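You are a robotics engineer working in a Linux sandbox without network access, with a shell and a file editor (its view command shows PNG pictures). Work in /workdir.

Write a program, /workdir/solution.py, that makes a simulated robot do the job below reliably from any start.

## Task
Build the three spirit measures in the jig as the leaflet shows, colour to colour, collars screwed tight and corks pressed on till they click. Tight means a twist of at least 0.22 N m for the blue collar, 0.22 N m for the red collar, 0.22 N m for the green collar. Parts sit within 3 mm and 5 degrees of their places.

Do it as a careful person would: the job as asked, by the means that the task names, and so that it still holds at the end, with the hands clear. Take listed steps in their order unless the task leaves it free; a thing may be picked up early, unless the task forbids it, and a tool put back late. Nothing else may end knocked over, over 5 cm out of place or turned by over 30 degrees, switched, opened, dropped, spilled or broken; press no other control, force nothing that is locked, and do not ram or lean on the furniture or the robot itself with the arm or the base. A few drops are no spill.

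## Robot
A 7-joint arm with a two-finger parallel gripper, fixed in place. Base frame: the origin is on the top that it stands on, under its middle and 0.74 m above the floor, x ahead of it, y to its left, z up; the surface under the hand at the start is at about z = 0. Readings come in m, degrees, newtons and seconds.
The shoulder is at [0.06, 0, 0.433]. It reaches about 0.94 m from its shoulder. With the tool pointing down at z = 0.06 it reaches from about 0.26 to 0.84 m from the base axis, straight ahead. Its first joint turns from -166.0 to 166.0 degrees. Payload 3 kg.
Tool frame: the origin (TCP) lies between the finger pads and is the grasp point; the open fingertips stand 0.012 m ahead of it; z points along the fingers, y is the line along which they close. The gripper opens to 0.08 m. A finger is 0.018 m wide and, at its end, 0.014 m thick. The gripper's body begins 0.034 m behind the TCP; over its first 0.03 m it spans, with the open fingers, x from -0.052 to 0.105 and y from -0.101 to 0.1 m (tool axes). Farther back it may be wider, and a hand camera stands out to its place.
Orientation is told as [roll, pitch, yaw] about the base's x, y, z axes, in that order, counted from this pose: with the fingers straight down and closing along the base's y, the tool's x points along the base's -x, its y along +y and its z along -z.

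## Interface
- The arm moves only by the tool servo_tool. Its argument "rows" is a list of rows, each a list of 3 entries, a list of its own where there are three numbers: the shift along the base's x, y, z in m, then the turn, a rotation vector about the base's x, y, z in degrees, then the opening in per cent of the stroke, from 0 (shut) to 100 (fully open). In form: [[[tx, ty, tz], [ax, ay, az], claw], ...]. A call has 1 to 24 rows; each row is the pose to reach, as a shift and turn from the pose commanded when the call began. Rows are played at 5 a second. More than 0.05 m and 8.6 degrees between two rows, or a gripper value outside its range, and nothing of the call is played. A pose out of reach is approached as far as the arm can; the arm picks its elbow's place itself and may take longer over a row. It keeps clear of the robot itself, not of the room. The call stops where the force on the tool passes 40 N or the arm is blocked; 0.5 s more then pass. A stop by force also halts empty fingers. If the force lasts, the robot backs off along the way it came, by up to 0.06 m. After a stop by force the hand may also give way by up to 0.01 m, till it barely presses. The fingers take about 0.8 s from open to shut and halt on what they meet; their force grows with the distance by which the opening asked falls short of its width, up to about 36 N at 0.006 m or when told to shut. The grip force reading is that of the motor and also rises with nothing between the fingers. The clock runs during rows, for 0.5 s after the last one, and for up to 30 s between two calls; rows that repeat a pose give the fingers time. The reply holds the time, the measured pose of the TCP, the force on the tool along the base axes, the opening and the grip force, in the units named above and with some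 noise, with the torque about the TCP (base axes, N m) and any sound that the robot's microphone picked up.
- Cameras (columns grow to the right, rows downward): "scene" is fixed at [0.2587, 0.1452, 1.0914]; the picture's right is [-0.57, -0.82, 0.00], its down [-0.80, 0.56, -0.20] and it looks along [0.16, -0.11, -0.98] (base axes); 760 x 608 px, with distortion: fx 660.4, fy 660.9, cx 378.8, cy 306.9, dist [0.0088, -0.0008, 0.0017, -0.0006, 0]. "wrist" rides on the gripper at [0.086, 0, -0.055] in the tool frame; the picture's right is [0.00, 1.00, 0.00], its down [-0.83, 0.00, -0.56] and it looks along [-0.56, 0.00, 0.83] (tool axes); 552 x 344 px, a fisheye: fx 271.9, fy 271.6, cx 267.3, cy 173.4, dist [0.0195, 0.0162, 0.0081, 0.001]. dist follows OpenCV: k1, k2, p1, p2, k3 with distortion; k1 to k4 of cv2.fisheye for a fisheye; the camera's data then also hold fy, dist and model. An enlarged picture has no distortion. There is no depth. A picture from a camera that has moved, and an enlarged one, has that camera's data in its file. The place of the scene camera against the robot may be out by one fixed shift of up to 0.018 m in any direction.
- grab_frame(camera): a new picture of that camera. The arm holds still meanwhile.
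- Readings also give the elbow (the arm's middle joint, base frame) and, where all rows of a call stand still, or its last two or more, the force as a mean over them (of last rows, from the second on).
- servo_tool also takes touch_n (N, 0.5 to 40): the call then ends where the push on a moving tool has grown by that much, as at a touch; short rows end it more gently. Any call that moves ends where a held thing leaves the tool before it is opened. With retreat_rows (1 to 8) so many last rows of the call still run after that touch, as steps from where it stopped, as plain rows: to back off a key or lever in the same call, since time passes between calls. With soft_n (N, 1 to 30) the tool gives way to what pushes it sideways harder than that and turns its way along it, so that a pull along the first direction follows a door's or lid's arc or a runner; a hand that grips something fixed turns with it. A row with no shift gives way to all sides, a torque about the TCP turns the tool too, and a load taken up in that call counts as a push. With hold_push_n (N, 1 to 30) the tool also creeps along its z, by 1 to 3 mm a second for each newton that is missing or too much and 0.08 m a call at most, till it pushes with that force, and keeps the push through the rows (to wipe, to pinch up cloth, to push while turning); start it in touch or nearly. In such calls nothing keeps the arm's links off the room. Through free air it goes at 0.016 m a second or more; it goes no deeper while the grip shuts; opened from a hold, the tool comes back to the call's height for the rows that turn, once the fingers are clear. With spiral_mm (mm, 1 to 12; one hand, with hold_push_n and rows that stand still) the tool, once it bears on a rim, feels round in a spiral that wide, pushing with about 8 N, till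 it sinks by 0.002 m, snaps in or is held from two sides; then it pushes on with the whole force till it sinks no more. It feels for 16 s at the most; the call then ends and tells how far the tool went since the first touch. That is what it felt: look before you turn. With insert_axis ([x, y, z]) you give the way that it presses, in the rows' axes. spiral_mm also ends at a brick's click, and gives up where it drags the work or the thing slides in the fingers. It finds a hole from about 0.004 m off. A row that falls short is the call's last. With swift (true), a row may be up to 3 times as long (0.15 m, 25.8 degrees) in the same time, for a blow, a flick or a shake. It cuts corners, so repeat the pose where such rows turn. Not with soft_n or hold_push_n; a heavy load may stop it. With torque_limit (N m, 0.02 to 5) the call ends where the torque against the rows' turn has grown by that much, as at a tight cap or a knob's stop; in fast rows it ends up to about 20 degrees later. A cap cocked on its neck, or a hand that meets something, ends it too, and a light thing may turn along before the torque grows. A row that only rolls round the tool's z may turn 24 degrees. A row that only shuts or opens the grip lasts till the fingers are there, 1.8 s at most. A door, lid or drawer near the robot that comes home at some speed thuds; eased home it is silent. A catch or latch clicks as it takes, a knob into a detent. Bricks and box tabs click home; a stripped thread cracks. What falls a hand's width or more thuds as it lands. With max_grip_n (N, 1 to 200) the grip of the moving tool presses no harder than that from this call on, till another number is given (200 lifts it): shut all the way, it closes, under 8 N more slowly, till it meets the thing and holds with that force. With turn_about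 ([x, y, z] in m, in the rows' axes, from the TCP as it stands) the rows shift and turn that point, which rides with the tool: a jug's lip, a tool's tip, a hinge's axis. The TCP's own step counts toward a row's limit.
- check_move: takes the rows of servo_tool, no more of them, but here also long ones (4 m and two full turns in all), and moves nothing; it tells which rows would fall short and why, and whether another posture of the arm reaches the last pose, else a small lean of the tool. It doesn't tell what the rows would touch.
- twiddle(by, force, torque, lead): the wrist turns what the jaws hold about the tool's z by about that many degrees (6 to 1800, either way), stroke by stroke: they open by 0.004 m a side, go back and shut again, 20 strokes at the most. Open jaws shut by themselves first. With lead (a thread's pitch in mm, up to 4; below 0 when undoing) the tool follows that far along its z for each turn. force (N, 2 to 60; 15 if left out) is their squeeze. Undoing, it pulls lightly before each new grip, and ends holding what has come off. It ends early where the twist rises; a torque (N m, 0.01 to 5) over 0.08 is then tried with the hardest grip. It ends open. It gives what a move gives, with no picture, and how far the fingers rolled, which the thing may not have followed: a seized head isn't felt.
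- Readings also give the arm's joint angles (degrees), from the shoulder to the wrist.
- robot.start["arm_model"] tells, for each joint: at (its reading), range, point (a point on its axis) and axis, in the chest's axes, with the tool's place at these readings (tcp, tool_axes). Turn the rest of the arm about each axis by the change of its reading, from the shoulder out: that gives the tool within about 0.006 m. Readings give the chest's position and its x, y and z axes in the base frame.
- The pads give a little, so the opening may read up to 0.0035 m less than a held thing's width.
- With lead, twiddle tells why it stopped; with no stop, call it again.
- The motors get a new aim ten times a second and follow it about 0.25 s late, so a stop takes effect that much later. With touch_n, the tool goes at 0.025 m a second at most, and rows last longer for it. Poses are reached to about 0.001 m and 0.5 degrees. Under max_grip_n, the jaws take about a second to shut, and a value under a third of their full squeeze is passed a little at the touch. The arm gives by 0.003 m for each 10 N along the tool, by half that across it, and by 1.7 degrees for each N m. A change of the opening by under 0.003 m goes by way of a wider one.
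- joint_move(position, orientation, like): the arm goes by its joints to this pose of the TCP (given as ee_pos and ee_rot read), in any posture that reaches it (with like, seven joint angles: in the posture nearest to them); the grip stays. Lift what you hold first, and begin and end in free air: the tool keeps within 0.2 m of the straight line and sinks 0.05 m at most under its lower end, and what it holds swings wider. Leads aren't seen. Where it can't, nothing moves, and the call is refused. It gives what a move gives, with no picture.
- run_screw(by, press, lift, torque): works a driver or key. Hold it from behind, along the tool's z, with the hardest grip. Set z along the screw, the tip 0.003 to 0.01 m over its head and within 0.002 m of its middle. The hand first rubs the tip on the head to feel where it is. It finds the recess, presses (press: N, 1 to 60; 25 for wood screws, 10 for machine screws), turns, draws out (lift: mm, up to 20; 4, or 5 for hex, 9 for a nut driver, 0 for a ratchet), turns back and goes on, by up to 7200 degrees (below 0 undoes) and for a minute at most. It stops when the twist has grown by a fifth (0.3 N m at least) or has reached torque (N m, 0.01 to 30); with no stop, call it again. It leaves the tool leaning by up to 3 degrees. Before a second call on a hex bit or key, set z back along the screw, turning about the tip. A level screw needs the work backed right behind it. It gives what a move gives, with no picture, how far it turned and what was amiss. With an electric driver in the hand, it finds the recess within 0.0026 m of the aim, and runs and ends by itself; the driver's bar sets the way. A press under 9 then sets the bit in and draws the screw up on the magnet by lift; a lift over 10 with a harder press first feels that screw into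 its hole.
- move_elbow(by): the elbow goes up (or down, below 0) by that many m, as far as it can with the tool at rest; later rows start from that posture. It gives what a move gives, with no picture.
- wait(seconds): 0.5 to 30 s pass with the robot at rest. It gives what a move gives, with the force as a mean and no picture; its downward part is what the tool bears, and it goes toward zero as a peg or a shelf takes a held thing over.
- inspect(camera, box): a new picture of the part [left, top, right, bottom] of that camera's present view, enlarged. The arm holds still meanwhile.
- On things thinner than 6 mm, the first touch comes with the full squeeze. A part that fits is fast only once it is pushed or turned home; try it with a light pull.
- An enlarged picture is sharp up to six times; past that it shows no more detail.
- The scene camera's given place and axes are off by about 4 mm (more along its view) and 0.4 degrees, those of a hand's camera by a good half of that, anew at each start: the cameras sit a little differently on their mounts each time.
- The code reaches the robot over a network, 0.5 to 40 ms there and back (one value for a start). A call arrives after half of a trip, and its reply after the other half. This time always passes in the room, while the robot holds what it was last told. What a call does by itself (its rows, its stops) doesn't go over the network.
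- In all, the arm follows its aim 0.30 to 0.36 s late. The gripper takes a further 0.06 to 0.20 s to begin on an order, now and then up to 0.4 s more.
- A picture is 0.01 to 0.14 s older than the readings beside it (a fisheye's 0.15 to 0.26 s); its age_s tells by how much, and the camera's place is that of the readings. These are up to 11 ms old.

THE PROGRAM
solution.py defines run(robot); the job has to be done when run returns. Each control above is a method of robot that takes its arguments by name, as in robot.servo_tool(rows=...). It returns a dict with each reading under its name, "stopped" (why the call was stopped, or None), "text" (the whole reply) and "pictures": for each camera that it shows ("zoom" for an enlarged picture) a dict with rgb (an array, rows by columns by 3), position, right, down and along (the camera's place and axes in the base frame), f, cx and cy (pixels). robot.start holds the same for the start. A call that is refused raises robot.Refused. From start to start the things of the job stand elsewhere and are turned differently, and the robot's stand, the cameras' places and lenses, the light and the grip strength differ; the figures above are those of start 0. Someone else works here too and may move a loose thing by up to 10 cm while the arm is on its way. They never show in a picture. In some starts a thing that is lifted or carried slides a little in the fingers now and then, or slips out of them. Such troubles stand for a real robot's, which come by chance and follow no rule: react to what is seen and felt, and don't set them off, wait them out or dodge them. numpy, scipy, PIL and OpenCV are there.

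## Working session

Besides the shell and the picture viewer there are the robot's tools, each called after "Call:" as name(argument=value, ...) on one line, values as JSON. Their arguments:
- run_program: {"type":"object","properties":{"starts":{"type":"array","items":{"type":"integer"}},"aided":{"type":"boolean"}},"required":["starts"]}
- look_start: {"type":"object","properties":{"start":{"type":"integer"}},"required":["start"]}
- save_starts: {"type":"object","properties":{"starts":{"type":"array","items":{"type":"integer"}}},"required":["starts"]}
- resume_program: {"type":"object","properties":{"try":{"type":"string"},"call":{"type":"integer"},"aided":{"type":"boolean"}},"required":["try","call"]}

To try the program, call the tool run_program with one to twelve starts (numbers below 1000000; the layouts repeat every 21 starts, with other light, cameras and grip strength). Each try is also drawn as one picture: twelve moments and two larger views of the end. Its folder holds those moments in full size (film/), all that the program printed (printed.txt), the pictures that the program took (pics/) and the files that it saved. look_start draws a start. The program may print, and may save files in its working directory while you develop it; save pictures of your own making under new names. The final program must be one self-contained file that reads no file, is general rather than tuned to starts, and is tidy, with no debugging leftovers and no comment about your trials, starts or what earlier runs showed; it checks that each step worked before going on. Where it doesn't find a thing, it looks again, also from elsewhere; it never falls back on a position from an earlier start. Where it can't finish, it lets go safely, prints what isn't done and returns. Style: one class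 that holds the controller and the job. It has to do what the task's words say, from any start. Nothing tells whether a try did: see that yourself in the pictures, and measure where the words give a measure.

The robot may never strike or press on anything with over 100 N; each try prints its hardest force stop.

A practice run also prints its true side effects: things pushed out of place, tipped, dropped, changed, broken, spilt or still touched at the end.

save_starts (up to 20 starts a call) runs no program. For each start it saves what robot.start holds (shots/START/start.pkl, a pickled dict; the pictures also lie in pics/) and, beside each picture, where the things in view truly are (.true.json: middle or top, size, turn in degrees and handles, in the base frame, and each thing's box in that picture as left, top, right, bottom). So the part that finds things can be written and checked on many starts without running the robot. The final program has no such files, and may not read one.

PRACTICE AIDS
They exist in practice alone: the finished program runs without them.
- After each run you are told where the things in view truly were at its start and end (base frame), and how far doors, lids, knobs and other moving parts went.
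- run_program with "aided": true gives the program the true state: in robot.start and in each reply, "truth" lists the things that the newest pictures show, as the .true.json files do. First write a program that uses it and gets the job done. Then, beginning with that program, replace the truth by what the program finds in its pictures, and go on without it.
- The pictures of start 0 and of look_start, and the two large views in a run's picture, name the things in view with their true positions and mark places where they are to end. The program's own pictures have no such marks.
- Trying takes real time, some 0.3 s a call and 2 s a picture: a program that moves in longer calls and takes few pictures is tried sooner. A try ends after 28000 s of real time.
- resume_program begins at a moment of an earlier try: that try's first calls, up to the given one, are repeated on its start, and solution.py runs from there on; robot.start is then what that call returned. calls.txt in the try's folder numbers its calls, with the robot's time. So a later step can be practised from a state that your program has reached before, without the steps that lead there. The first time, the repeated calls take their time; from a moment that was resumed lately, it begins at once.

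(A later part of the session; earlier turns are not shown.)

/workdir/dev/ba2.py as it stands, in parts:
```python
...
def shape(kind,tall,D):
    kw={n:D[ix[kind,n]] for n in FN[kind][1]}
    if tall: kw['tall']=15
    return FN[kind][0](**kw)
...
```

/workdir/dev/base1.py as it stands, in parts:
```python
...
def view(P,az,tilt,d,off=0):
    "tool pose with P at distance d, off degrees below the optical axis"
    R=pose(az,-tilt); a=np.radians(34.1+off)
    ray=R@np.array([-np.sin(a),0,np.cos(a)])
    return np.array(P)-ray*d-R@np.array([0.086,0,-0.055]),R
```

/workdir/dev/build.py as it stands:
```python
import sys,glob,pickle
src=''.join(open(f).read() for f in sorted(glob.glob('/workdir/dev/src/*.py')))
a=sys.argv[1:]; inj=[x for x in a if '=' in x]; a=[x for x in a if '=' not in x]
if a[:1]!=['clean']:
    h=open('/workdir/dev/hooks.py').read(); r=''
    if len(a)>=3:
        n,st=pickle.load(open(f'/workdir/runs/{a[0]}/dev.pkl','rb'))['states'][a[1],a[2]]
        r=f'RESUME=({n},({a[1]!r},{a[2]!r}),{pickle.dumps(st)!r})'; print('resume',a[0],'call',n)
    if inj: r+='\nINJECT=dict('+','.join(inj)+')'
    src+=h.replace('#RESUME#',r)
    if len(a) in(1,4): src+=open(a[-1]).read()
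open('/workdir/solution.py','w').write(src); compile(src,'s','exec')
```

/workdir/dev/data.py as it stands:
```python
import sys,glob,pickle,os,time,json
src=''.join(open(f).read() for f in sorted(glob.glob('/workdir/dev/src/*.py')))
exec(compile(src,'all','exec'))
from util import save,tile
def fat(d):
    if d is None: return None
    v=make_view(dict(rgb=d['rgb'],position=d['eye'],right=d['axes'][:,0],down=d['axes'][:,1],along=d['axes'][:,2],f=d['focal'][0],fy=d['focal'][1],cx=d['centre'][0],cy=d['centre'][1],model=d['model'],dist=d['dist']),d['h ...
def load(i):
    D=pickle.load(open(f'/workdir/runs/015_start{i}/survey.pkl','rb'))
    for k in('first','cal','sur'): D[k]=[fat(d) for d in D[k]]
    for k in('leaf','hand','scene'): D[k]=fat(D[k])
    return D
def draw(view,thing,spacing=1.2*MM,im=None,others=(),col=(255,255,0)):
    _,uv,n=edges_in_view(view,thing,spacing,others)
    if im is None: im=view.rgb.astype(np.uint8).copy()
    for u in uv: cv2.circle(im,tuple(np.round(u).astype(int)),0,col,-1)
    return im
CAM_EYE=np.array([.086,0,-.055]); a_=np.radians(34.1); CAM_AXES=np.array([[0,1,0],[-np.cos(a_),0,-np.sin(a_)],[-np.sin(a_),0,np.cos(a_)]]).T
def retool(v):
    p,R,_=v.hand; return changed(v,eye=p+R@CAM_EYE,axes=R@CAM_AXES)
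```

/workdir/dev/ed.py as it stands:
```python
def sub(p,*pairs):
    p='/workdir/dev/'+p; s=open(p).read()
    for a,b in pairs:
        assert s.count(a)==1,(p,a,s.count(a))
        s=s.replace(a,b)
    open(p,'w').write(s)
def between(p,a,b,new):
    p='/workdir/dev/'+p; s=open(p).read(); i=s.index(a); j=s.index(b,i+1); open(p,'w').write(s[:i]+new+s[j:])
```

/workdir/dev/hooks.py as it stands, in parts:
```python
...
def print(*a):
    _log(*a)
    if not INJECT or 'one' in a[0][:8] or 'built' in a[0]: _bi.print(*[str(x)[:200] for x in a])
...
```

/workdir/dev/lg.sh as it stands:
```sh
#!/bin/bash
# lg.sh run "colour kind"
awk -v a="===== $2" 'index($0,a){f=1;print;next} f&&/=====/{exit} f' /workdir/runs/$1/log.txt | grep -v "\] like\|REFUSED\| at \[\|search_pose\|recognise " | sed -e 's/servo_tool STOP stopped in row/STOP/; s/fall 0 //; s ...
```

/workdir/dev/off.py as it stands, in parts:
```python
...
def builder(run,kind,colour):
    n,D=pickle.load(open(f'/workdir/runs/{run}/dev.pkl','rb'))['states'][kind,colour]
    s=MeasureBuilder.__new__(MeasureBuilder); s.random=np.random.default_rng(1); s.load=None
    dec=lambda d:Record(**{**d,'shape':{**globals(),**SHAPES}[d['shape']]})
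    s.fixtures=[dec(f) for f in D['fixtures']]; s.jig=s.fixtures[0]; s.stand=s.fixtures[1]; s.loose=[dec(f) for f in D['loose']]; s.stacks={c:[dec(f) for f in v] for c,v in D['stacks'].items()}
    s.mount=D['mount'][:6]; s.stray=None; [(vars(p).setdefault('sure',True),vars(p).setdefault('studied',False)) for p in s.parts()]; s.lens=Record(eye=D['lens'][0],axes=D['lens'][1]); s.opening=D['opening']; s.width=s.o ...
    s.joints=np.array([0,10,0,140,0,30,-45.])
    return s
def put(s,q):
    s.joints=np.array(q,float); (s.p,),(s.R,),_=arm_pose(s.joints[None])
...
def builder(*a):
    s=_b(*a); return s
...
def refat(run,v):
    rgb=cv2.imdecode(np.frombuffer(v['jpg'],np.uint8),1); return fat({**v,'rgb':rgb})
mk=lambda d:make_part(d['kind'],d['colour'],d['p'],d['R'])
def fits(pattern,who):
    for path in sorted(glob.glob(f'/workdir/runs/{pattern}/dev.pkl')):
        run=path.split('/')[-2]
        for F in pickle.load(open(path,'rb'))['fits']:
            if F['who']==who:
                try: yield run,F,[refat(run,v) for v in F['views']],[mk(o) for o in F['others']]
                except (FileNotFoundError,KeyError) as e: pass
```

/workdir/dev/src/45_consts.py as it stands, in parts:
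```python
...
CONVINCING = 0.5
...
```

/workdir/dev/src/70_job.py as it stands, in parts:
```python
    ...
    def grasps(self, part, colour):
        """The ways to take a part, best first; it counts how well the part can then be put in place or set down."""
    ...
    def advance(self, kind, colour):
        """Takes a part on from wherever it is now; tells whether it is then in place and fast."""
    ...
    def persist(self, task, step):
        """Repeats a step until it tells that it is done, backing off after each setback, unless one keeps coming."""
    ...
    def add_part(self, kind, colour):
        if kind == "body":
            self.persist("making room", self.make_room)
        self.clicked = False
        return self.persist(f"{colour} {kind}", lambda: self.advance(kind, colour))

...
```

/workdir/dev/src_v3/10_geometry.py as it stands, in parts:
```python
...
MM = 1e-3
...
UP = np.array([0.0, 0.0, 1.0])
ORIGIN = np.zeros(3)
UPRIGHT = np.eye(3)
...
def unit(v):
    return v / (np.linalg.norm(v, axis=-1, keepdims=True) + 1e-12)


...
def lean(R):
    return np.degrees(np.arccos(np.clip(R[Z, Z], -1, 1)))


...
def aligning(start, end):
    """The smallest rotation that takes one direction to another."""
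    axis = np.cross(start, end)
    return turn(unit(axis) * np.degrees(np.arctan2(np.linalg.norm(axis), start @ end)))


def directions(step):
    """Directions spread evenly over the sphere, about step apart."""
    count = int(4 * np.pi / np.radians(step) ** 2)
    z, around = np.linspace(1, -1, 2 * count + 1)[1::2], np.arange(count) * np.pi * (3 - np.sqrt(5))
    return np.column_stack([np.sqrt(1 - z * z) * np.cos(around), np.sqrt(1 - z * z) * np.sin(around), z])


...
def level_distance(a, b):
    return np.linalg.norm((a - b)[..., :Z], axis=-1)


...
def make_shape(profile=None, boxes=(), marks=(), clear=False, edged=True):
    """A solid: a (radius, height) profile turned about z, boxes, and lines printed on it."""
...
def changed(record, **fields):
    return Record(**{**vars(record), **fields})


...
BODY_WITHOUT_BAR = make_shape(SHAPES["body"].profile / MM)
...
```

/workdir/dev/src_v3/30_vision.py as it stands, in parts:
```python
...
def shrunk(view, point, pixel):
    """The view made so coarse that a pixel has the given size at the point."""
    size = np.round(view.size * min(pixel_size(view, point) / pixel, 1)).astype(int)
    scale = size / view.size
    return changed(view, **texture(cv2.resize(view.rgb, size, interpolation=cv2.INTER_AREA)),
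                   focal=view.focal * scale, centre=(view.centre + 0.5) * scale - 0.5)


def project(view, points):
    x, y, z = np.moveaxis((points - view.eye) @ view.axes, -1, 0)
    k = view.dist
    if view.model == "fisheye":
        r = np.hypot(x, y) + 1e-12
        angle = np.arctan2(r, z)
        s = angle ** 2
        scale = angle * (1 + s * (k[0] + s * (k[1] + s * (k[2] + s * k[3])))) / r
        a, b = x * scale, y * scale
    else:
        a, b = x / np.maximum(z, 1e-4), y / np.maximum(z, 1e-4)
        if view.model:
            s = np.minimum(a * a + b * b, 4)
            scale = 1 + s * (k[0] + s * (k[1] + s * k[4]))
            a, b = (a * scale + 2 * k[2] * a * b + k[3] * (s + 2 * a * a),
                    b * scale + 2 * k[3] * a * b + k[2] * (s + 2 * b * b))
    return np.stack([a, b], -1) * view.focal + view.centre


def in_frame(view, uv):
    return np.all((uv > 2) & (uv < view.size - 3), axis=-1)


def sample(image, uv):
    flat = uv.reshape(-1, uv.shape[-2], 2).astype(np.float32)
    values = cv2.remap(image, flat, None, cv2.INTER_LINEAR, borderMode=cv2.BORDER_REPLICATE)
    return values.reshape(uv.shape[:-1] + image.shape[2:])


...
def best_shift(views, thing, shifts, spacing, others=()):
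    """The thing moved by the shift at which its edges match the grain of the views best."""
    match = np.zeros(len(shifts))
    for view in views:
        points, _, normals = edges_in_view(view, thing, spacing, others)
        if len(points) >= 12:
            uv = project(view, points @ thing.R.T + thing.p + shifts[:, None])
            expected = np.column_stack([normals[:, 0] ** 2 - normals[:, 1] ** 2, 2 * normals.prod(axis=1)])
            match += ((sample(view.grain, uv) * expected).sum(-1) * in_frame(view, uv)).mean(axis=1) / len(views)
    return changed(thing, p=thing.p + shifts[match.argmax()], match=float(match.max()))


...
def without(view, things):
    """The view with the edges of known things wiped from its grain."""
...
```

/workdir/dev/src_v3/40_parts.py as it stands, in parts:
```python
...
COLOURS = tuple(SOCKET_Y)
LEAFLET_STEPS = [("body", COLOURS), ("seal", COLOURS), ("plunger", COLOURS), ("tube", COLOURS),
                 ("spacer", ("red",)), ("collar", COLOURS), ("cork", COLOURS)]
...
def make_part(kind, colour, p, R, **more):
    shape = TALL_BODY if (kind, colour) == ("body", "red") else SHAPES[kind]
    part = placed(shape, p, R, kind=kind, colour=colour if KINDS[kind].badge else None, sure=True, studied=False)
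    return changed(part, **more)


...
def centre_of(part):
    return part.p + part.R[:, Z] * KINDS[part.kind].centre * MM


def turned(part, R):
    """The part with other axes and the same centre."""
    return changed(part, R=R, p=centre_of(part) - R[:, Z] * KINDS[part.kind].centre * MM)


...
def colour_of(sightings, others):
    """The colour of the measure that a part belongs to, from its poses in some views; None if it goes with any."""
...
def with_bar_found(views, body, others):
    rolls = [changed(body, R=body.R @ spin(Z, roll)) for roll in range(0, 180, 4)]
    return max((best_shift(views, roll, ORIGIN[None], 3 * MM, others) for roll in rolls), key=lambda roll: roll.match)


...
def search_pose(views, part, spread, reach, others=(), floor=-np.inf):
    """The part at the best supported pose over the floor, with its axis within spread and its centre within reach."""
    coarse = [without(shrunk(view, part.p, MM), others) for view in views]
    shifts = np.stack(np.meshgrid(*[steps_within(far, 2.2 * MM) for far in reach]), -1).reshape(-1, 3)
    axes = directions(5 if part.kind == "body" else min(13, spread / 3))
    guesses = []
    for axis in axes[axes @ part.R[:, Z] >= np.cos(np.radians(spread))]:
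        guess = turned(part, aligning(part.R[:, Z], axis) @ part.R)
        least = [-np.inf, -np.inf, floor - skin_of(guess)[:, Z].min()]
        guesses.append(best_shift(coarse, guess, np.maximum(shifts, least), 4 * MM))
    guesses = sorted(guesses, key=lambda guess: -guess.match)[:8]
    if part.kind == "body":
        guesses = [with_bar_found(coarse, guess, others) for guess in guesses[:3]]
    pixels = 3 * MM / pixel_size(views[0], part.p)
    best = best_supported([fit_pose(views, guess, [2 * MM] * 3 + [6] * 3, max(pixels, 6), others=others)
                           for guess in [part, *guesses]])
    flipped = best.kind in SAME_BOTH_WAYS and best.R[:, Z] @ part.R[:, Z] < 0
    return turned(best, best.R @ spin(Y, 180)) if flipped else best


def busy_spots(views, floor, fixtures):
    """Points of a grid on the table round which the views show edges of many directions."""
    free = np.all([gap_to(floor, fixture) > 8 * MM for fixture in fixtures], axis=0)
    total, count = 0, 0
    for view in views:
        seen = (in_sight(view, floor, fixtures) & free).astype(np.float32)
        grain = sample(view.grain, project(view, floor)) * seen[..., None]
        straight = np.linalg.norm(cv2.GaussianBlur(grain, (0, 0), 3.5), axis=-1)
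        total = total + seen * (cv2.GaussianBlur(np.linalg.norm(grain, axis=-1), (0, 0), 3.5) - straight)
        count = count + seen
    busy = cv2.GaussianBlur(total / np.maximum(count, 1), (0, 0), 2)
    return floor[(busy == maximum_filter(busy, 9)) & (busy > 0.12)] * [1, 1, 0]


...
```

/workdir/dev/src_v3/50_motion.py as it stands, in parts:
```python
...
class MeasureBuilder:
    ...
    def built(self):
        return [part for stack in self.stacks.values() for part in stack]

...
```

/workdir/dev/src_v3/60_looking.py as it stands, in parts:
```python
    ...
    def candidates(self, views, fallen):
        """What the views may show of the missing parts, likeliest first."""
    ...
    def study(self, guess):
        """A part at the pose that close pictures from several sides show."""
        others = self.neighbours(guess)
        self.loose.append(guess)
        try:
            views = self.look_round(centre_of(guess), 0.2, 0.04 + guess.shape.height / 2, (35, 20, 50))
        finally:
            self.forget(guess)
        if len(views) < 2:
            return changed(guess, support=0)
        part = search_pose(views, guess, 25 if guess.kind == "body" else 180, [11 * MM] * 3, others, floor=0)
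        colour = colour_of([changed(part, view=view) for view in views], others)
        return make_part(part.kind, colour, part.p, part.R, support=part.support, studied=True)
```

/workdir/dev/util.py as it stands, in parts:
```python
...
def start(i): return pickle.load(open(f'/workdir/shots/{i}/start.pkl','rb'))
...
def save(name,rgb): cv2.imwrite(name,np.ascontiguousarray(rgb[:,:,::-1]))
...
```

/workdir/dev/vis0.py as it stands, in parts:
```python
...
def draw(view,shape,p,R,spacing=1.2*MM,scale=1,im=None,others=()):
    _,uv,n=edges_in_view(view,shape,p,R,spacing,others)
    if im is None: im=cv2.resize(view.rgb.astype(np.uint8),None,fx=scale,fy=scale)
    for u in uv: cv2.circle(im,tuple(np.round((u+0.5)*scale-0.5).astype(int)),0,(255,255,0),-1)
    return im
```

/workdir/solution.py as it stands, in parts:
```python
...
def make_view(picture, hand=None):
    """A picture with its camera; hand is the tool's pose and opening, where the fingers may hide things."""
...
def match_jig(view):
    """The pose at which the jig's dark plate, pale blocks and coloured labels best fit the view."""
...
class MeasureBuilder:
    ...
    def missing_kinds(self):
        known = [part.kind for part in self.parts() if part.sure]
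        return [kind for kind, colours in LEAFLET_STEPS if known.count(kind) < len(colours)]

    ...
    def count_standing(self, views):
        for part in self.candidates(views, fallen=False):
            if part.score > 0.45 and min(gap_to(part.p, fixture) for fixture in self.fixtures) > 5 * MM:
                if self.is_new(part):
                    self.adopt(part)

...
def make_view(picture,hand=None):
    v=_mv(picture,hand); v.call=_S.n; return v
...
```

View /tmp/a.png

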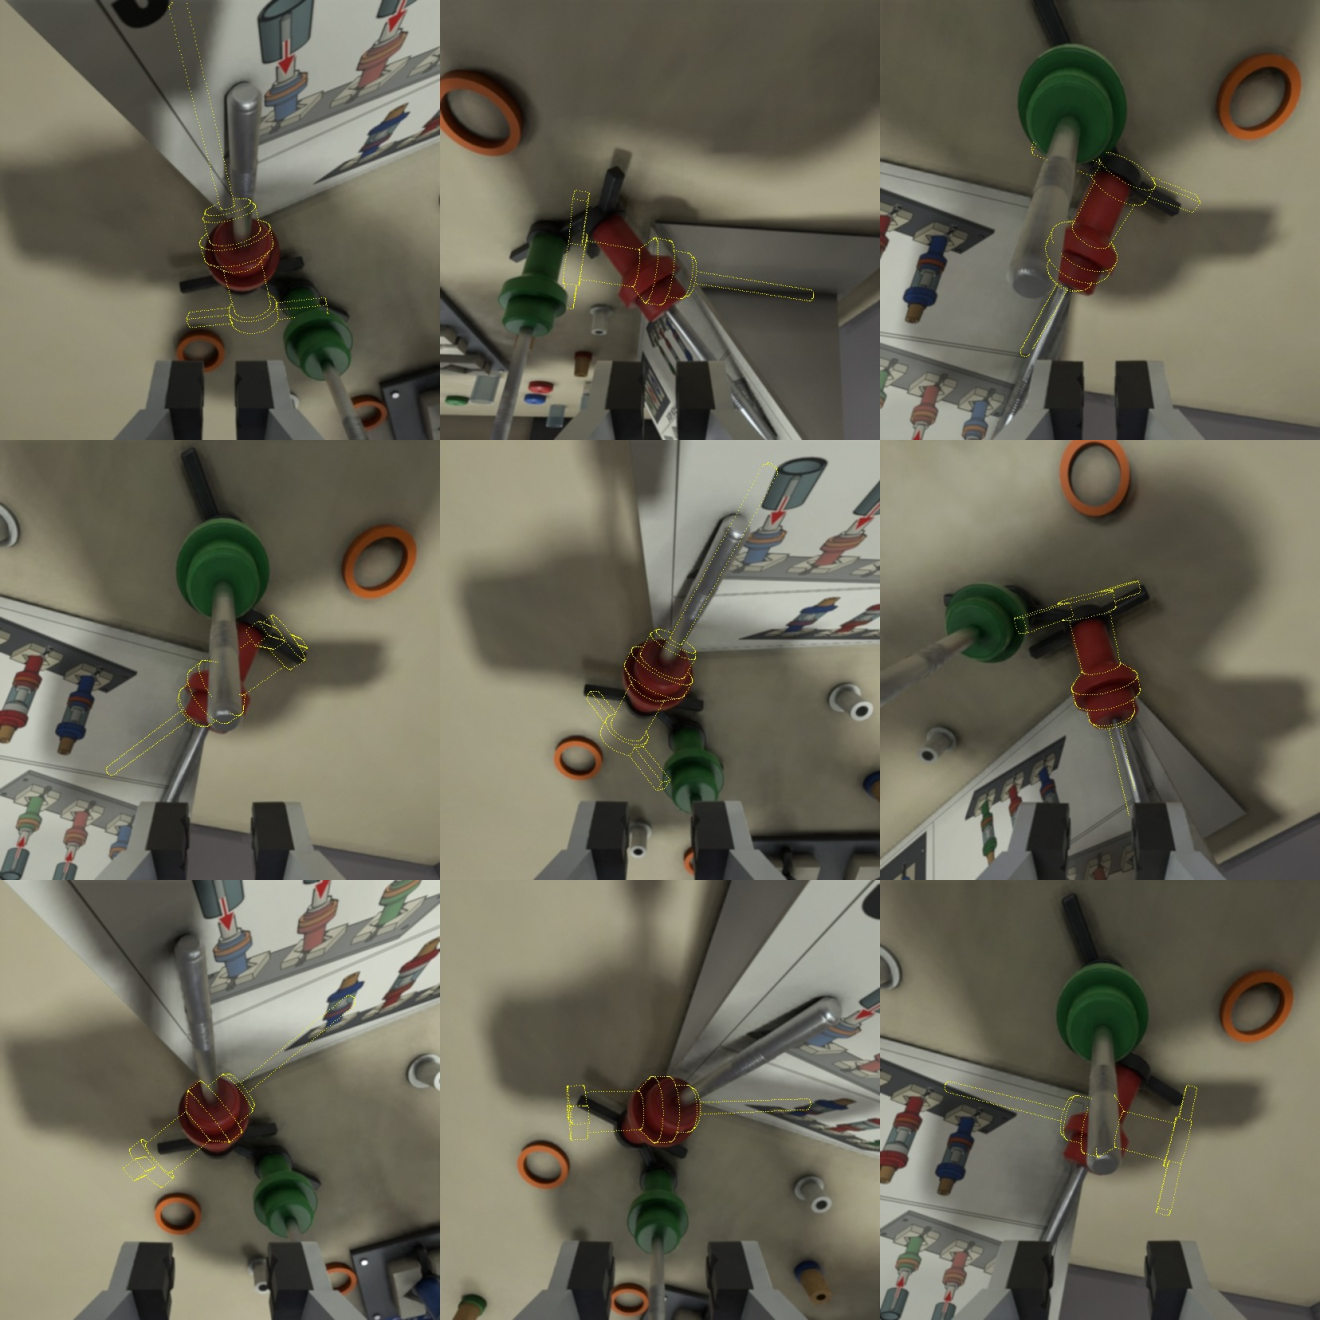

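```bash
cd /workdir/dev; cp -r src src_v5; cat > /tmp/e.py <<'EOF'
import sys; sys.path.insert(0,'/workdir/dev')
from ed import *
V='src/30_vision.py'
sub(V,
('''def project(view, points):
    x, y, z = np.moveaxis((points - view.eye) @ view.axes, -1, 0)
    k = view.dist
''','''def through_lens(view, x, y, z):
    """The columns and rows at which points, given in the camera's axes, show in the picture."""
    k, (fx, fy), (cx, cy) = view.dist, view.focal.tolist(), view.centre.tolist()
'''),
('''    return np.stack([a, b], -1) * view.focal + view.centre
''','''    return a * fx + cx, b * fy + cy


def project(view, points):
    return np.stack(through_lens(view, *np.moveaxis((points - view.eye) @ view.axes, -1, 0)), -1)
'''),
('''            uv = project(view, points @ thing.R.T + thing.p + shifts[:, None])
            expected = np.column_stack([normals[:, 0] ** 2 - normals[:, 1] ** 2, 2 * normals.prod(axis=1)])
            match += ((sample(view.grain, uv) * expected).sum(-1) * in_frame(view, uv)).mean(axis=1) / len(views)
''','''            rays, moves = (np.float32(view.axes.T @ v.T) for v in (points @ thing.R.T + thing.p - view.eye, shifts))
            columns, rows = through_lens(view, *(rays[:, None] + moves[:, :, None]))
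            grain = cv2.remap(view.grain, np.float32(columns), np.float32(rows), cv2.INTER_LINEAR)
            expected = np.column_stack([normals[:, 0] ** 2 - normals[:, 1] ** 2, 2 * normals.prod(axis=1)])
            match += grain.reshape(len(shifts), -1) @ np.float32(expected).ravel() / len(points) / len(views)
'''))
sub('src/40_parts.py',
('axes = directions(5 if part.kind == "body" else min(13, spread / 3))','axes = directions(5 if part.kind == "body" else min(13, spread / 3))'))
EOF
python /tmp/e.py; cat > t33.py <<'EOF'
from off import *
import time,cProfile,pstats
P=pickle.load(open('/workdir/runs/043_start38/dev.pkl','rb'))
b=builder('043_start38','body','red:2'); put(b,[0,10,0,140,0,30,-45.])
C=P['cands'][6]; views=[refat('',v) for v in C['views']]
t=time.time(); pr=cProfile.Profile(); pr.enable(); r=b.candidates(views,True); pr.disable()
print(len(r),[(p.colour,np.round(centre_of(p)*1e3),round(lean(p.R)),round(p.score,2)) for p in r[:4]],time.time()-t)
pstats.Stats(pr).sort_stats('tottime').print_stats(7)
EOF
timeout 500 python t33.py | cut -c1-220 | grep -v "^$"
```

```text
11 [('red', array([491., 314.,  35.]), 108, np.float64(0.38)), ('blue', array([288., 227.,  57.]), 108, np.float64(0.32)), ('green', array([565., 329.,  20.]), 84, np.float64(0.22)), ('blue', array([288., 210.,  29.]), 9
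         10612781 function calls (10612637 primitive calls) in 43.901 seconds
   Ordered by: internal time
   List reduced from 227 to 7 due to restriction <7>
   ncalls  tottime  percall  cumtime  percall filename:lineno(function)
     6967    8.879    0.001    8.879    0.001 {remap}
    32324    7.367    0.000   12.265    0.000 all:402(behind)
    19765    4.670    0.000    4.695    0.000 all:369(through_lens)
   504249    4.517    0.000    4.517    0.000 {method 'reduce' of 'numpy.ufunc' objects}
     2691    3.040    0.001   31.658    0.012 all:516(best_shift)
    39616    2.910    0.000    6.984    0.000 all:98(behind_boxes)
```

```bash
cd /workdir/dev; cat > /tmp/e.py <<'EOF'
import sys; sys.path.insert(0,'/workdir/dev')
from ed import *
sub('src/40_parts.py',
('axes = directions(5 if part.kind == "body" else min(13, spread / 3))','axes = directions(max(5, spread / 22) if part.kind == "body" else min(13, spread / 3))'))
sub('src/60_looking.py',
('''        colour = colour_of([changed(part''','''        if part.kind == "body" and part.support < CONVINCING:
            propped = search_pose(views, guess, 180, [16 * MM] * 3, others, floor=0)
            part = search_pose(views, propped, 15, [7 * MM] * 3, others, floor=0)
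        colour = colour_of([changed(part'''))
EOF
python /tmp/e.py; cat > t34.py <<'EOF'
from off import *
import time
n=0
for run,F,views,others in fits('043_start38','study'):
    g=mk(F['init'])
    if g.kind!='body' or level_distance(centre_of(g),np.array([.49,.32,0]))>0.05: continue
    b=builder('043_start38','body','red:2'); put(b,[40,10,0,120,0,40,-45.]); b.width=0.03
    others=[b.jig,b.stand]+others; t=time.time()
    f1=search_pose(views,g,180,[16*MM]*3,others,floor=0); f=search_pose(views,f1,15,[7*MM]*3,others,floor=0)
    print(F['k'],np.round(centre_of(g)*1e3),'%.2f %.2f'%(f1.support,f.support),np.round(centre_of(f)*1e3),round(lean(f.R)),'%.0fs'%(time.time()-t),flush=True)
    if f.support>0.5 and n<2:
        f.studied=True; b.loose.append(f); G=b.grasps(f,'red'); print('   grasps',len(G),[(round(lean(-o.path[0][1])),round(o.gap*1e3),round(o.cost),o.cramped) for o in G[:3]]); n+=1
EOF
timeout 560 python t34.py
```

```text
13 [504. 326.  21.] 0.38 0.38 [502. 315.  46.] 7 49s
17 [495. 314.  35.] 0.39 0.40 [491. 318.  51.] 68 63s
21 [492. 314.  35.] 0.37 0.38 [490. 316.  55.] 65 60s
22 [504. 324.  21.] 0.34 0.36 [492. 319.  50.] 73 66s
23 [504. 325.  21.] 0.35 0.37 [504. 315.  48.] 19 64s
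26 [498. 317.  21.] 0.36 0.36 [488. 315.  53.] 75 62s
27 [495. 313.  35.] 0.38 0.46 [497. 317.  53.] 40 56s
31 [502. 313.  20.] 0.36 0.37 [491. 321.  46.] 76 67s
32 [495. 314.  35.] 0.40 0.45 [493. 317.  49.] 49 57s
```

```bash
cd /workdir/dev; cat > t35.py <<'EOF'
from off import *
import time
b=builder('043_start38','body','red:2'); L=[]
for run,F,views,others in fits('043_start38','study'):
    if F['k'] in(13,17,21,22,27): L.append((F['k'],mk(F['init']),views,[b.jig,b.stand]+others))
# triangulate stem tip from the montage of fit 21 (views 1 and 2)
def ray(v,u): d=v.axes@np.r_[(np.array(u)*552/440-v.centre)/v.focal,1]; return v.eye,unit(d)
def tri(rs):
    A=sum(np.eye(3)-np.outer(d,d) for e,d in rs); return np.linalg.solve(A,sum((np.eye(3)-np.outer(d,d))@e for e,d in rs))
V=L[2][2]; tip=tri([ray(V[0],(188,65)),ray(V[1],(387,132)),ray(L[0][2][0],(243,95))]); neck=tri([ray(V[0],(211,218)),ray(V[2],(205,280)),ray(L[1][2][2],(243,278))]); print(tip,neck,np.linalg.norm(tip-neck))
ax=unit(tip-neck); g=make_part('body','red',tip-0.162*ax,aligning(UP,ax)); ims=[]
for k,g0,views,others in L:
    f=search_pose(views,g,10,[5*MM]*3,others,floor=-0.005); print(k,'%.2f'%f.support,np.round(centre_of(f)*1e3),round(lean(f.R)),np.round(f.R[:,Z],2))
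    coarse=[without(shrunk(v,f.p,MM),others) for v in views]
    nb=changed(f,shape=make_shape(f.shape.profile/MM))
    print('   match',round(best_shift(coarse,f,ORIGIN[None],4*MM).match,2),'nobar',round(best_shift(coarse,nb,ORIGIN[None],4*MM).match,2))
    ims.append(np.hstack([cv2.resize(draw(v,f,others=others),(430,430)) for v in views]))
pickle.dump((f.p,f.R),open('/tmp/true38.pkl','wb'))
Image.fromarray(np.vstack(ims[:2])).save('/tmp/a.png')
EOF
timeout 300 python t35.py
```

```text
[0.569 0.293 0.131] [0.513 0.312 0.06 ] 0.09157482498450106
13 0.44 [497. 317.  41.] 40 [ 0.61 -0.21  0.77]
   match 0.32 nobar 0.4
17 0.45 [498. 317.  40.] 40 [ 0.6  -0.2   0.77]
   match 0.34 nobar 0.43
21 0.45 [497. 317.  41.] 40 [ 0.61 -0.2   0.77]
   match 0.36 nobar 0.46
22 0.46 [497. 317.  41.] 41 [ 0.62 -0.2   0.76]
   match 0.3 nobar 0.39
27 0.46 [497. 317.  40.] 40 [ 0.61 -0.21  0.77]
   match 0.35 nobar 0.44
```

View /tmp/a.png

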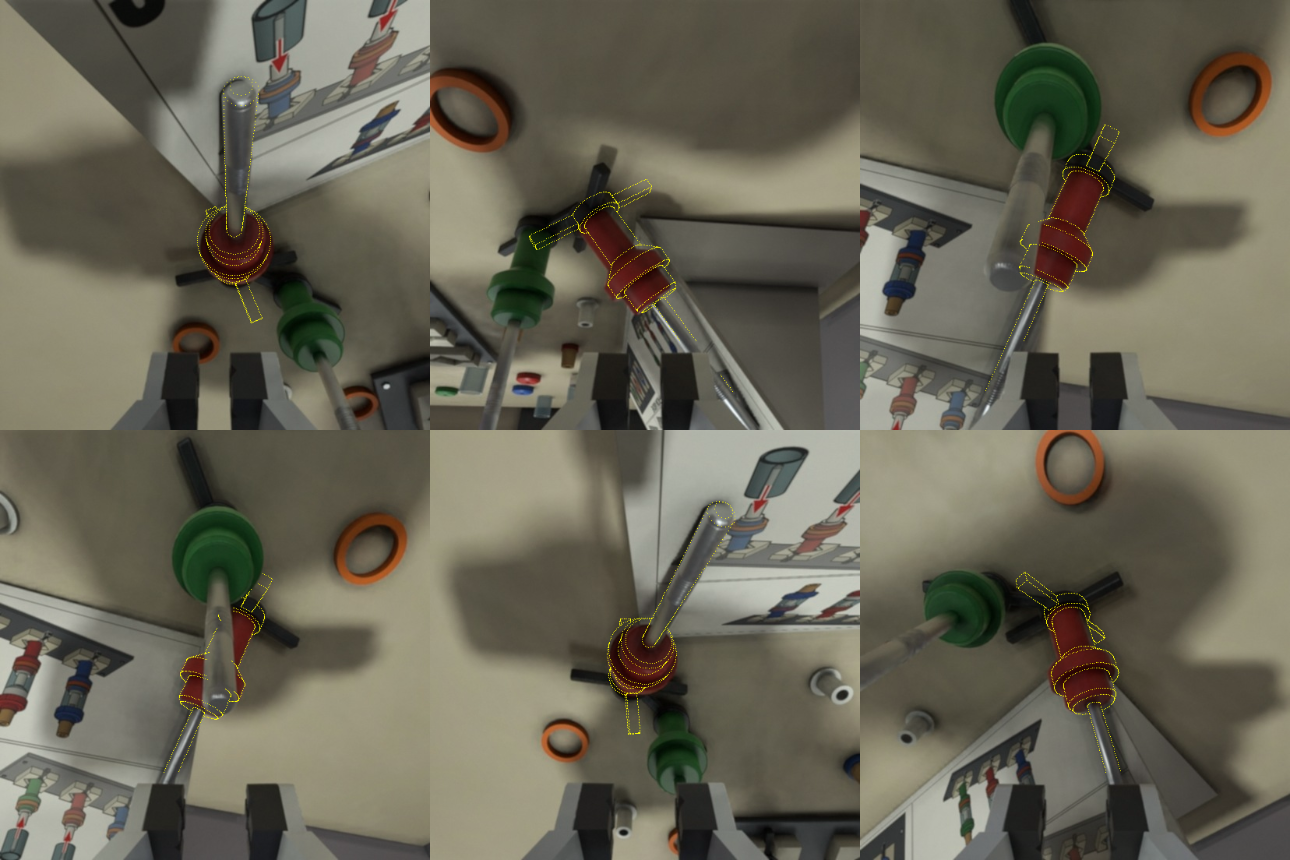

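```bash
cd /workdir/dev; cat > /tmp/e.py <<'EOF'
import sys; sys.path.insert(0,'/workdir/dev')
from ed import *
sub('src/60_looking.py',
('''            propped = search_pose(views, guess, 180, [16 * MM] * 3, others, floor=0)
            part = search_pose(views, propped, 15, [7 * MM] * 3, others, floor=0)
''','''            part = search_propped(views, guess, others)
'''))
sub('src/40_parts.py',
('axes = directions(max(5, spread / 22) if','axes = directions(max(5, spread / 12) if'),
('''def busy_spots(''','''def search_propped(views, body, others):
    """The pose of a body that may lean on something at any angle: first its axis, then its bar."""
    bare = changed(turned(body, UPRIGHT), shape=BODY_WITHOUT_BAR)
    bare.p = bare.p + UP * max(0.035 - centre_of(bare)[Z], 0)
    bare = search_pose(views, bare, 115, [14 * MM] * 3, others, floor=0)
    body = with_bar_found(views, changed(bare, shape=body.shape), others)
    return search_pose(views, body, 10, [5 * MM] * 3, others)


def busy_spots('''))
EOF
python /tmp/e.py; sed -i 's/f1=search_pose(views,g,180.*floor=0)$/f1=f=search_propped(views,g,others)/' t34.py; timeout 560 python t34.py
```

```text
13 [504. 326.  21.] 0.71 0.71 [495. 316.  43.] 41 20s
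   grasps 8 [(12, 2, 17, False), (36, 3, 38, True), (36, 4, 38, True)]
17 [495. 314.  35.] 0.71 0.71 [494. 316.  43.] 41 18s
   grasps 8 [(12, 2, 17, False), (36, 3, 38, True), (36, 4, 39, True)]
21 [492. 314.  35.] 0.77 0.77 [494. 316.  43.] 41 14s
22 [504. 324.  21.] 0.70 0.70 [495. 316.  43.] 41 15s
23 [504. 325.  21.] 0.66 0.66 [495. 316.  43.] 42 15s
26 [498. 317.  21.] 0.59 0.59 [494. 317.  45.] 39 19s
27 [495. 313.  35.] 0.78 0.78 [494. 316.  43.] 41 22s
31 [502. 313.  20.] 0.58 0.58 [494. 317.  44.] 41 20s
32 [495. 314.  35.] 0.77 0.77 [494. 316.  43.] 41 22s
60 [485. 278.  20.] 0.68 0.68 [485. 278.  19.] 84 14s
```

```bash
cd /workdir/dev; cat > /tmp/e.py <<'EOF'
import sys; sys.path.insert(0,'/workdir/dev')
from ed import *
between('src/70_job.py','    def add_part(','\n\ndef run(robot)','''    def add_part(self, kind, colour):
        """Tells whether the part is then in place and fast; if not, the hand is emptied."""
        if kind == "body":
            self.persist("making room", self.make_room)
        self.clicked = False
        added = self.persist(f"{colour} {kind}", lambda: self.advance(kind, colour))
        if not added:
            self.persist("letting go", self.clear_hand)
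        return added

    def run(self):
        """Follows the leaflet; a measure that fails a step in two rounds is left, and the others go on."""
        going = set(COLOURS) if self.persist("taking stock", self.take_stock) else set()
        undone = []
        for kind, colours in LEAFLET_STEPS:
            waiting = [colour for colour in colours if colour in going]
            for _ in range(2):
                waiting = [colour for colour in waiting if not self.add_part(kind, colour)]
            going -= set(waiting)
            undone += [f"{colour} {kind}" for colour in colours if colour not in going]
        self.persist("letting go", self.clear_hand)
        print("Not done: " + ", ".join(undone) if undone else "The three measures are built.")
''')
EOF
python /tmp/e.py; ./lg.sh 043_start17 "green tube" 170; ./lg.sh 043_start38 "green tube" 170 | grep -v "candid\|carry\|study"; ./lg.sh 043_start17 "green seal" 170 | tail -8; awk '$1>=560 && $1<=720 {printf "%s ", $2}' ../runs/041_start17/calls.txt | cut -c1-900
```

```text
[606 1009] ===== green tube call 606
[606 1009] -- attempt 1 call 606
[608 1015] way fetch 120 cost 3.7 gap 48 tilt 12 [-55 30 -5 144 -42 -8 -149]
[611 1018] fit051 sight_part tube p [344.8 -363.3 0. ] d [0. 0.1 0. ] rot [0. 0. 0.] sup 0.68
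[616 1028] carry n 14 zmax 0.27 1.2s
[634 1052] way deliver 8 cost 1.9 gap 23 tilt 12 fall 2 [-39 -2 16 163 -149 -25 -131]
[636 1053] fit052 measure_load tube p [-10.3 0.1 48.3] d [-0.4 0.1 0.9] rot [-0.2 -0.2 -0. ] sup 0.57
[636 1053] fit053 measure_body body p [265.6 4.9 8. ] d [0.1 0.2 0. ] rot [-0.1 -0.1 0.1] sup 0.82
[640 1062] let go tube [266, 5, 99] lean 0 force [0.5, -0.5, 0.0] w 0.0348
[645 1067] fit054 glance_at tube p [265.6 4.8 74.6] d [0.1 -0.2 -0.4] rot [0.1 0.1 0. ] sup 0.71
[995 2208] ===== green tube call 995
[995 2208] -- attempt 1 call 995
[998 2215] way fetch 120 cost 4.1 gap 48 tilt 12 [-18 28 -17 144 -35 6 -77]
[1001 2217] fit059 sight_part tube p [426.2 -254.8 0. ] d [0.2 -0.1 0. ] rot [0. 0. 0.] sup 0.65
[1005 2228] joint_move STOP the held thing left the tool None [0.4141, -0.2559, 0.1099] [0.0, -0.4, -0.3] 0.0
[1005 2228] green tube: the tube is not in the fingers
[1008 2231] -- attempt 2 call 1008
[1064 2379] -- attempt 3 call 1064
[1065 2392] way fetch 30 cost 4.1 gap 22 tilt 32 [-28 34 -3 128 -26 46 -17]
[1072 2404] green tube: the tube is not in the fingers
[1075 2407] -- attempt 4 call 1075
[1093 2442] -- attempt 5 call 1093
[1094 2456] way fetch 120 cost 3.8 gap 25 tilt 12 [-27 26 2 140 15 24 22]
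[1114 2483] way deliver 9 cost 2.3 gap 23 tilt 12 fall 3 [-36 -2 13 163 -149 -25 -131]
[1116 2484] fit063 measure_load tube p [-11.2 -0.2 46.7] d [-1.1 -0.2 0.3] rot [0.1 -0.4 0. ] sup 0.55
[1116 2484] fit064 measure_body body p [264.6 4.7 8. ] d [0.1 -0.1 0. ] rot [-0. -0. 0.1] sup 0.78
[1120 2492] let go tube [265, 5, 99] lean 0 force [-0.4, -0.4, 0.4] w 0.035
[1125 2498] fit065 glance_at tube p [264.9 5.2 74.6] d [0.3 0.6 -0.4] rot [0. -0. -0.] sup 0.63
[1125 2498] RESULT green tube drop None ok attempts 5 290s
[358 618] fit026 sight_part seal p [177.5 548.9 0. ] d [-0. 0.1 0. ] rot [0. 0. 0.] sup 0.98
[362 627] carry n 20 zmax 0.21 0.4s
[381 647] way deliver 8 cost 0.7 gap 33 tilt 46 [2 3 -8 160 11 63 4]
[383 648] fit027 measure_load seal p [-11.8 -0.2 11.3] d [0.1 -0.2 -0.6] rot [-0.1 -0. -0. ] sup 0.96
[383 648] fit028 measure_body body p [265.1 4.6 8. ] d [-0.3 0.3 0. ] rot [0. 0. 0.1] sup 0.76
[392 663] STOP 6: touch None [0.2653, 0.0048, 0.0834] [0.2, 0.2, 0.6] 0.0377
[392 663] let go seal [265, 5, 71] lean 0 force [0.2, 0.2, 0.6] w 0.0377
[397 668] fit029 glance_at seal p [265.3 4.8 67.1] d [0.2 0.2 0.1] rot [1.4 1.7 0. ] sup 0.88
1034.9 1036.0 1037.0 1038.0 1039.1 1040.1 1041.3 1042.3 1043.4 1044.7 1044.7 1049.7 1050.8 1052.1 1053.2 1054.3 1056.1 1057.3 1057.3 1065.4 1066.7 1068.0 1068.0 1072.5 1073.6 1075.1 1076.4 1078.1 1079.3 1080.4 1081.5 1082.6 1083.8 1084.9 1086.2 1087.3 1088.6 1089.8 1091.2 1092.8 1094.1 1095.3 1096.5 1096.6 1101.9 1103.0 1104.1 1105.2 1106.4 1107.5 1108.6 1109.9 1111.7 1113.0 1113.0 1116.9 1118.7 1120.5 1121.8 1123.1 1123.1 1127.9 1129.0 1131.2 1132.6 1138.4 1139.6 1140.8 1142.0 1143.1 1144.2 1145.2 1146.3 1147.4 1148.5 1149.6 1150.7 1151.9 1153.1 1154.3 1155.4 1156.4 1157.5 1158.8 1159.9 1161.0 1162.2 1163.3 1164.6 1164.6 1168.9 1169.8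 1170.8 1171.7 1172.6 1173.5 1174.4 1175.3 1176.4 1177.4 1178.3 1179.2 1180.1 1181.0 1181.9 1183.0 1184.0 1184.9 1185.8 1186.9 1188.0 1188.9 1190.0 1191.2 1192.3 1193.2 1194.3 1195.2 1196.3 1197.4 1198.5 1199.5 1200.6 1201.5 1202.4 1203.3 1204.4 1205.3 1206
```

```bash
cd /workdir/dev; python build.py clean; cp ../solution.py final_v6.py; cp -r src src_v6; awk 'length>120' ../solution.py | wc -l; diff final_v4.py final_v6.py | grep -c '^[<>]'; tail -32 ../solution.py; cat > t36.py <<'EOF'
from off import *
import time
P=pickle.load(open('/workdir/runs/043_start17/dev.pkl','rb')); C=P['cands'][0]
b=builder('043_start17','body','blue'); put(b,[0,10,0,140,0,30,-45.]); b.loose=[]
views=[refat('',v) for v in C['views']]; t=time.time(); b.count_standing(views); print(len(b.loose),b.missing_kinds(),round(min(p.score for p in b.loose),2),round(time.time()-t))
S=pickle.load(open('/workdir/shots/17/start.pkl','rb'))
for c in('scene','wrist'):
    v=make_view(S['pictures'][c]); j=match_jig(v); print(c,j.p,round(j.match,2),round(best_shift([v],j,ORIGIN[None],3*MM).match,2))
EOF
timeout 200 python t36.py
```

```text
0
84
            self.back_off()
            self.set_down()
        self.back_off(CLEAR_HEIGHT)
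        self.stray = None
        return True

    def add_part(self, kind, colour):
        """Tells whether the part is then in place and fast; if not, the hand is emptied."""
        if kind == "body":
            self.persist("making room", self.make_room)
        self.clicked = False
        added = self.persist(f"{colour} {kind}", lambda: self.advance(kind, colour))
        if not added:
            self.persist("letting go", self.clear_hand)
        return added

    def run(self):
        """Follows the leaflet; a measure that fails a step in two rounds is left, and the others go on."""
        going = set(COLOURS) if self.persist("taking stock", self.take_stock) else set()
        undone = []
        for kind, colours in LEAFLET_STEPS:
            waiting = [colour for colour in colours if colour in going]
            for _ in range(2):
                waiting = [colour for colour in waiting if not self.add_part(kind, colour)]
            going -= set(waiting)
            undone += [f"{colour} {kind}" for colour in colours if colour not in going]
        self.persist("letting go", self.clear_hand)
        print("Not done: " + ", ".join(undone) if undone else "The three measures are built.")


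def run(robot):
    MeasureBuilder(robot).run()
19 [] 0.51 5
scene [0.254 0.074 0.   ] 0.53 0.58
wrist [0.262 0.094 0.   ] 0.72 0.65
```

Call:
run_program(starts=[18,19,20,59])

```text
start 18: the program ran to its end; ended at 2148 s after 1414 calls; force stops 0; side effects: none; picture: runs/044_start18/film.png
truly, at the start (base frame, m): blue valve body middle [0.249, 0.527, 0.075], turned -163.0 degrees; seal ring middle [0.423, 0.211, 0.004], turned 70.0 degrees; plunger middle [0.411, -0.018, 0.013], turned -104.0 degrees; sight tube middle [0.345, 0.184, 0.022], turned 72.0 degrees; red valve body middle [0.37, 0.417, 0.082], turned -84.0 degrees; seal ring middle [0.164, 0.4, 0.004], turned -166.0 degrees; plunger middle [0.472, 0.311, 0.013], turned 50.0 degrees; sight tube middle [0.549, -0.333, 0.022], turned 64.0 degrees; spacer ring middle [0.325, -0.116, 0.011], turned 88.0 degrees; green valve body middle [0.352, 0.318, 0.075], turned 102.0 degrees; seal ring middle [0.342, 0.511, 0.004], turned -143.0 degrees; plunger middle [0.497, 0.384, 0.013], turned 51.0 degrees; sight tube middle [0.466, -0.008, 0.022], turned -115.0 degrees; blue collar middle [0.326, -0.335, 0.007], turned 10.0 degrees; blue cork middle [0.597, -0.208, 0.015], turned 77.0 degrees; red collar middle [0.413, 0.08, 0.007], turned -29.0 degrees
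truly, at the end (base frame, m): blue valve body middle [0.266, 0.195, 0.083], turned 91.0 degrees; seal ring middle [0.265, 0.195, 0.071], turned -36.0 degrees; plunger middle [0.266, 0.195, 0.095], turned -154.0 degrees; sight tube middle [0.266, 0.194, 0.097], turned 72.0 degrees; red valve body middle [0.266, 0.1, 0.09], turned 91.0 degrees; seal ring middle [0.266, 0.1, 0.071], turned 146.0 degrees; plunger middle [0.265, 0.101, 0.095], turned 22.0 degrees; sight tube middle [0.266, 0.005, 0.097], turned 57.0 degrees; spacer ring middle [0.266, 0.1, 0.123], turned 106.0 degrees; green valve body middle [0.265, 0.005, 0.083], turned -89.0 degrees; seal ring middle [0.266, 0.005, 0.071], turned -137.0 degrees; plunger middle [0.265, 0.006, 0.095], turned 142.0 degrees; sight tube middle [0.266, 0.1, 0.097], turned -117.0 degrees; blue collar middle [0.266, 0.195, 0.126], turned -66.0 degrees; blue cork middle [0.266, 0.195, 0.149], turned -41.0 degrees; red collar middle [0.266, 0.1, 0.141], turned -94.0 degrees
blue seal: the seal was not seen at its place
green tube: the tube caught on its way down
green tube: the tube caught on its way down
green tube: the tube caught on its way down
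The three measures are built.

start 19: the program ran to its end; ended at 1643 s after 945 calls; force stops 0; side effects: none; picture: runs/044_start19/film.png
truly, at the start (base frame, m): blue valve body middle [0.269, 0.572, 0.075], turned -102.0 degrees; seal ring middle [0.381, 0.269, 0.004], turned 2.0 degrees; plunger middle [0.076, 0.3, 0.013], turned -179.0 degrees; sight tube middle [0.449, 0.003, 0.022], turned 149.0 degrees; red valve body middle [0.428, 0.651, 0.082], turned -88.0 degrees; seal ring middle [0.162, 0.567, 0.004], turned 175.0 degrees; plunger middle [0.354, 0.383, 0.013], turned 37.0 degrees; sight tube middle [0.243, -0.097, 0.022], turned 162.0 degrees; spacer ring middle [0.427, -0.098, 0.011], turned 84.0 degrees; green valve body middle [0.292, 0.405, 0.075], turned 5.0 degrees; seal ring middle [0.434, 0.555, 0.004], turned -146.0 degrees; plunger middle [0.13, 0.376, 0.013], turned 83.0 degrees; sight tube middle [0.367, 0.036, 0.022], turned -4.0 degrees; blue collar middle [0.457, -0.204, 0.007], turned 108.0 degrees; blue cork middle [0.398, 0.146, 0.015], turned -3.0 degrees; red collar middle [0.118, 0.24, 0.007], turned 30.0 degrees
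truly, at the end (base frame, m): blue valve body middle [0.266, 0.295, 0.083], turned -90.0 degrees; seal ring middle [0.266, 0.295, 0.071], turned -3.0 degrees; plunger middle [0.265, 0.2, 0.095], turned -178.0 degrees; sight tube middle [0.266, 0.2, 0.097], turned -16.0 degrees; red valve body middle [0.265, 0.2, 0.09], turned 91.0 degrees; seal ring middle [0.266, 0.199, 0.071], turned 169.0 degrees; plunger middle [0.265, 0.295, 0.095], turned 86.0 degrees; sight tube middle [0.266, 0.105, 0.097], turned 36.0 degrees; spacer ring middle [0.265, 0.201, 0.123], turned -95.0 degrees; green valve body middle [0.266, 0.105, 0.083], turned 91.0 degrees; seal ring middle [0.265, 0.105, 0.071], turned -113.0 degrees; plunger middle [0.265, 0.105, 0.095], turned 98.0 degrees; sight tube middle [0.266, 0.295, 0.097], turned -22.0 degrees; blue collar middle [0.266, 0.295, 0.126], turned -134.0 degrees; blue cork middle [0.266, 0.295, 0.149], turned 167.0 degrees; red collar middle [0.265, 0.2, 0.141], turned -136.0 degrees
green cork: the cork is not in the fingers
The three measures are built.

start 20: the program ran to its end; ended at 1642 s after 932 calls; force stops 1, the hardest at 40 N; side effects: none; picture: runs/044_start20/film.png
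truly, at the start (base frame, m): blue valve body middle [0.572, 0.175, 0.075], turned 70.0 degrees; seal ring middle [0.653, 0.037, 0.004], turned -77.0 degrees; plunger middle [0.314, 0.107, 0.013], turned -35.0 degrees; sight tube middle [0.427, -0.16, 0.022], turned 27.0 degrees; red valve body middle [0.722, 0.254, 0.082], turned -129.0 degrees; seal ring middle [0.52, -0.009, 0.004], turned -124.0 degrees; plunger middle [0.724, 0.144, 0.013], turned -165.0 degrees; sight tube middle [-0.042, -0.225, 0.022], turned 152.0 degrees; spacer ring middle [0.342, -0.203, 0.011], turned -107.0 degrees; green valve body middle [0.375, 0.301, 0.075], turned 156.0 degrees; seal ring middle [0.589, 0.28, 0.004], turned 144.0 degrees; plunger middle [0.577, 0.027, 0.013], turned 142.0 degrees; sight tube middle [0.414, -0.241, 0.022], turned -16.0 degrees; blue collar middle [0.213, -0.256, 0.007], turned 128.0 degrees; blue cork middle [0.273, 0.052, 0.015], turned -136.0 degrees; red collar middle [0.457, -0.058, 0.007], turned 135.0 degrees
truly, at the end (base frame, m): blue valve body middle [0.467, 0.092, 0.083], turned 44.0 degrees; seal ring middle [0.4, 0.025, 0.071], turned 166.0 degrees; plunger middle [0.467, 0.091, 0.095], turned 47.0 degrees; sight tube middle [0.467, 0.092, 0.097], turned 101.0 degrees; red valve body middle [0.399, 0.025, 0.09], turned -135.0 degrees; seal ring middle [0.467, 0.091, 0.071], turned -60.0 degrees; plunger middle [0.332, -0.043, 0.095], turned -164.0 degrees; sight tube middle [0.333, -0.042, 0.097], turned 52.0 degrees; spacer ring middle [0.399, 0.025, 0.123], turned -62.0 degrees; green valve body middle [0.332, -0.043, 0.083], turned -134.0 degrees; seal ring middle [0.332, -0.042, 0.071], turned 149.0 degrees; plunger middle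 [0.399, 0.025, 0.095], turned 165.0 degrees; sight tube middle [0.399, 0.025, 0.097], turned 41.0 degrees; blue collar middle [0.467, 0.092, 0.126], turned 151.0 degrees; blue cork middle [0.467, 0.092, 0.149], turned 108.0 degrees; red collar middle [0.399, 0.025, 0.141], turned 152.0 degrees
making room: the collar is not in the fingers
blue cork: the cork was not seen at its place
The three measures are built.

start 59: the program ran to its end; ended at 2536 s after 1572 calls; force stops 0; side effects: none; picture: runs/044_start59/film.png
truly, at the start (base frame, m): blue valve body middle [0.045, 0.315, 0.075], turned -173.0 degrees; seal ring middle [0.285, 0.272, 0.004], turned -70.0 degrees; plunger middle [0.462, 0.173, 0.013], turned -2.0 degrees; sight tube middle [0.267, -0.102, 0.022], turned 61.0 degrees; red valve body middle [0.479, 0.519, 0.082], turned 33.0 degrees; seal ring middle [0.41, 0.382, 0.004], turned 57.0 degrees; plunger middle [0.325, 0.335, 0.013], turned 56.0 degrees; sight tube middle [0.426, -0.255, 0.022], turned 33.0 degrees; spacer ring middle [0.44, -0.138, 0.011], turned 77.0 degrees; green valve body middle [0.431, 0.293, 0.075], turned -50.0 degrees; seal ring middle [0.178, 0.549, 0.004], turned -124.0 degrees; plunger middle [0.156, 0.327, 0.013], turned 69.0 degrees; sight tube middle [0.345, -0.364, 0.022], turned -74.0 degrees; blue collar middle [0.313, -0.261, 0.007], turned -140.0 degrees; blue cork middle [0.378, 0.122, 0.015], turned 79.0 degrees; red collar middle [0.344, -0.154, 0.007], turned -70.0 degrees
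truly, at the end (base frame, m): blue valve body middle [0.264, 0.195, 0.083], turned -89.0 degrees; seal ring middle [0.264, 0.195, 0.071], turned -98.0 degrees; plunger middle [0.264, 0.196, 0.095], turned -137.0 degrees; sight tube middle [0.265, 0.195, 0.097], turned -147.0 degrees; red valve body middle [0.265, 0.1, 0.09], turned 91.0 degrees; seal ring middle [0.264, 0.1, 0.071], turned -50.0 degrees; plunger middle [0.265, 0.1, 0.095], turned 8.0 degrees; sight tube middle [0.264, 0.1, 0.097], turned 64.0 degrees; green valve body middle [0.265, 0.005, 0.083], turned -89.0 degrees; seal ring middle [0.265, 0.005, 0.071], turned -145.0 degrees; plunger middle [0.265, 0.005, 0.095], turned 54.0 degrees; sight tube middle [0.266, 0.005, 0.097], turned -43.0 degrees; blue collar middle [0.264, 0.195, 0.126], turned 4.0 degrees; blue cork middle [0.264, 0.195, 0.149], turned -20.0 degrees; red collar middle [0.265, 0.1, 0.141], turned -167.0 degrees; red cork middle [0.265, 0.1, 0.164], turned -142.0 degrees
blue body: the body is not in the fingers
green body: the body caught on its way down
blue tube: the tube is not in the fingers
green tube: the tube caught on its way down
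green tube: the tube caught on its way down
green tube: the tube caught on its way down
The three measures are built.
```

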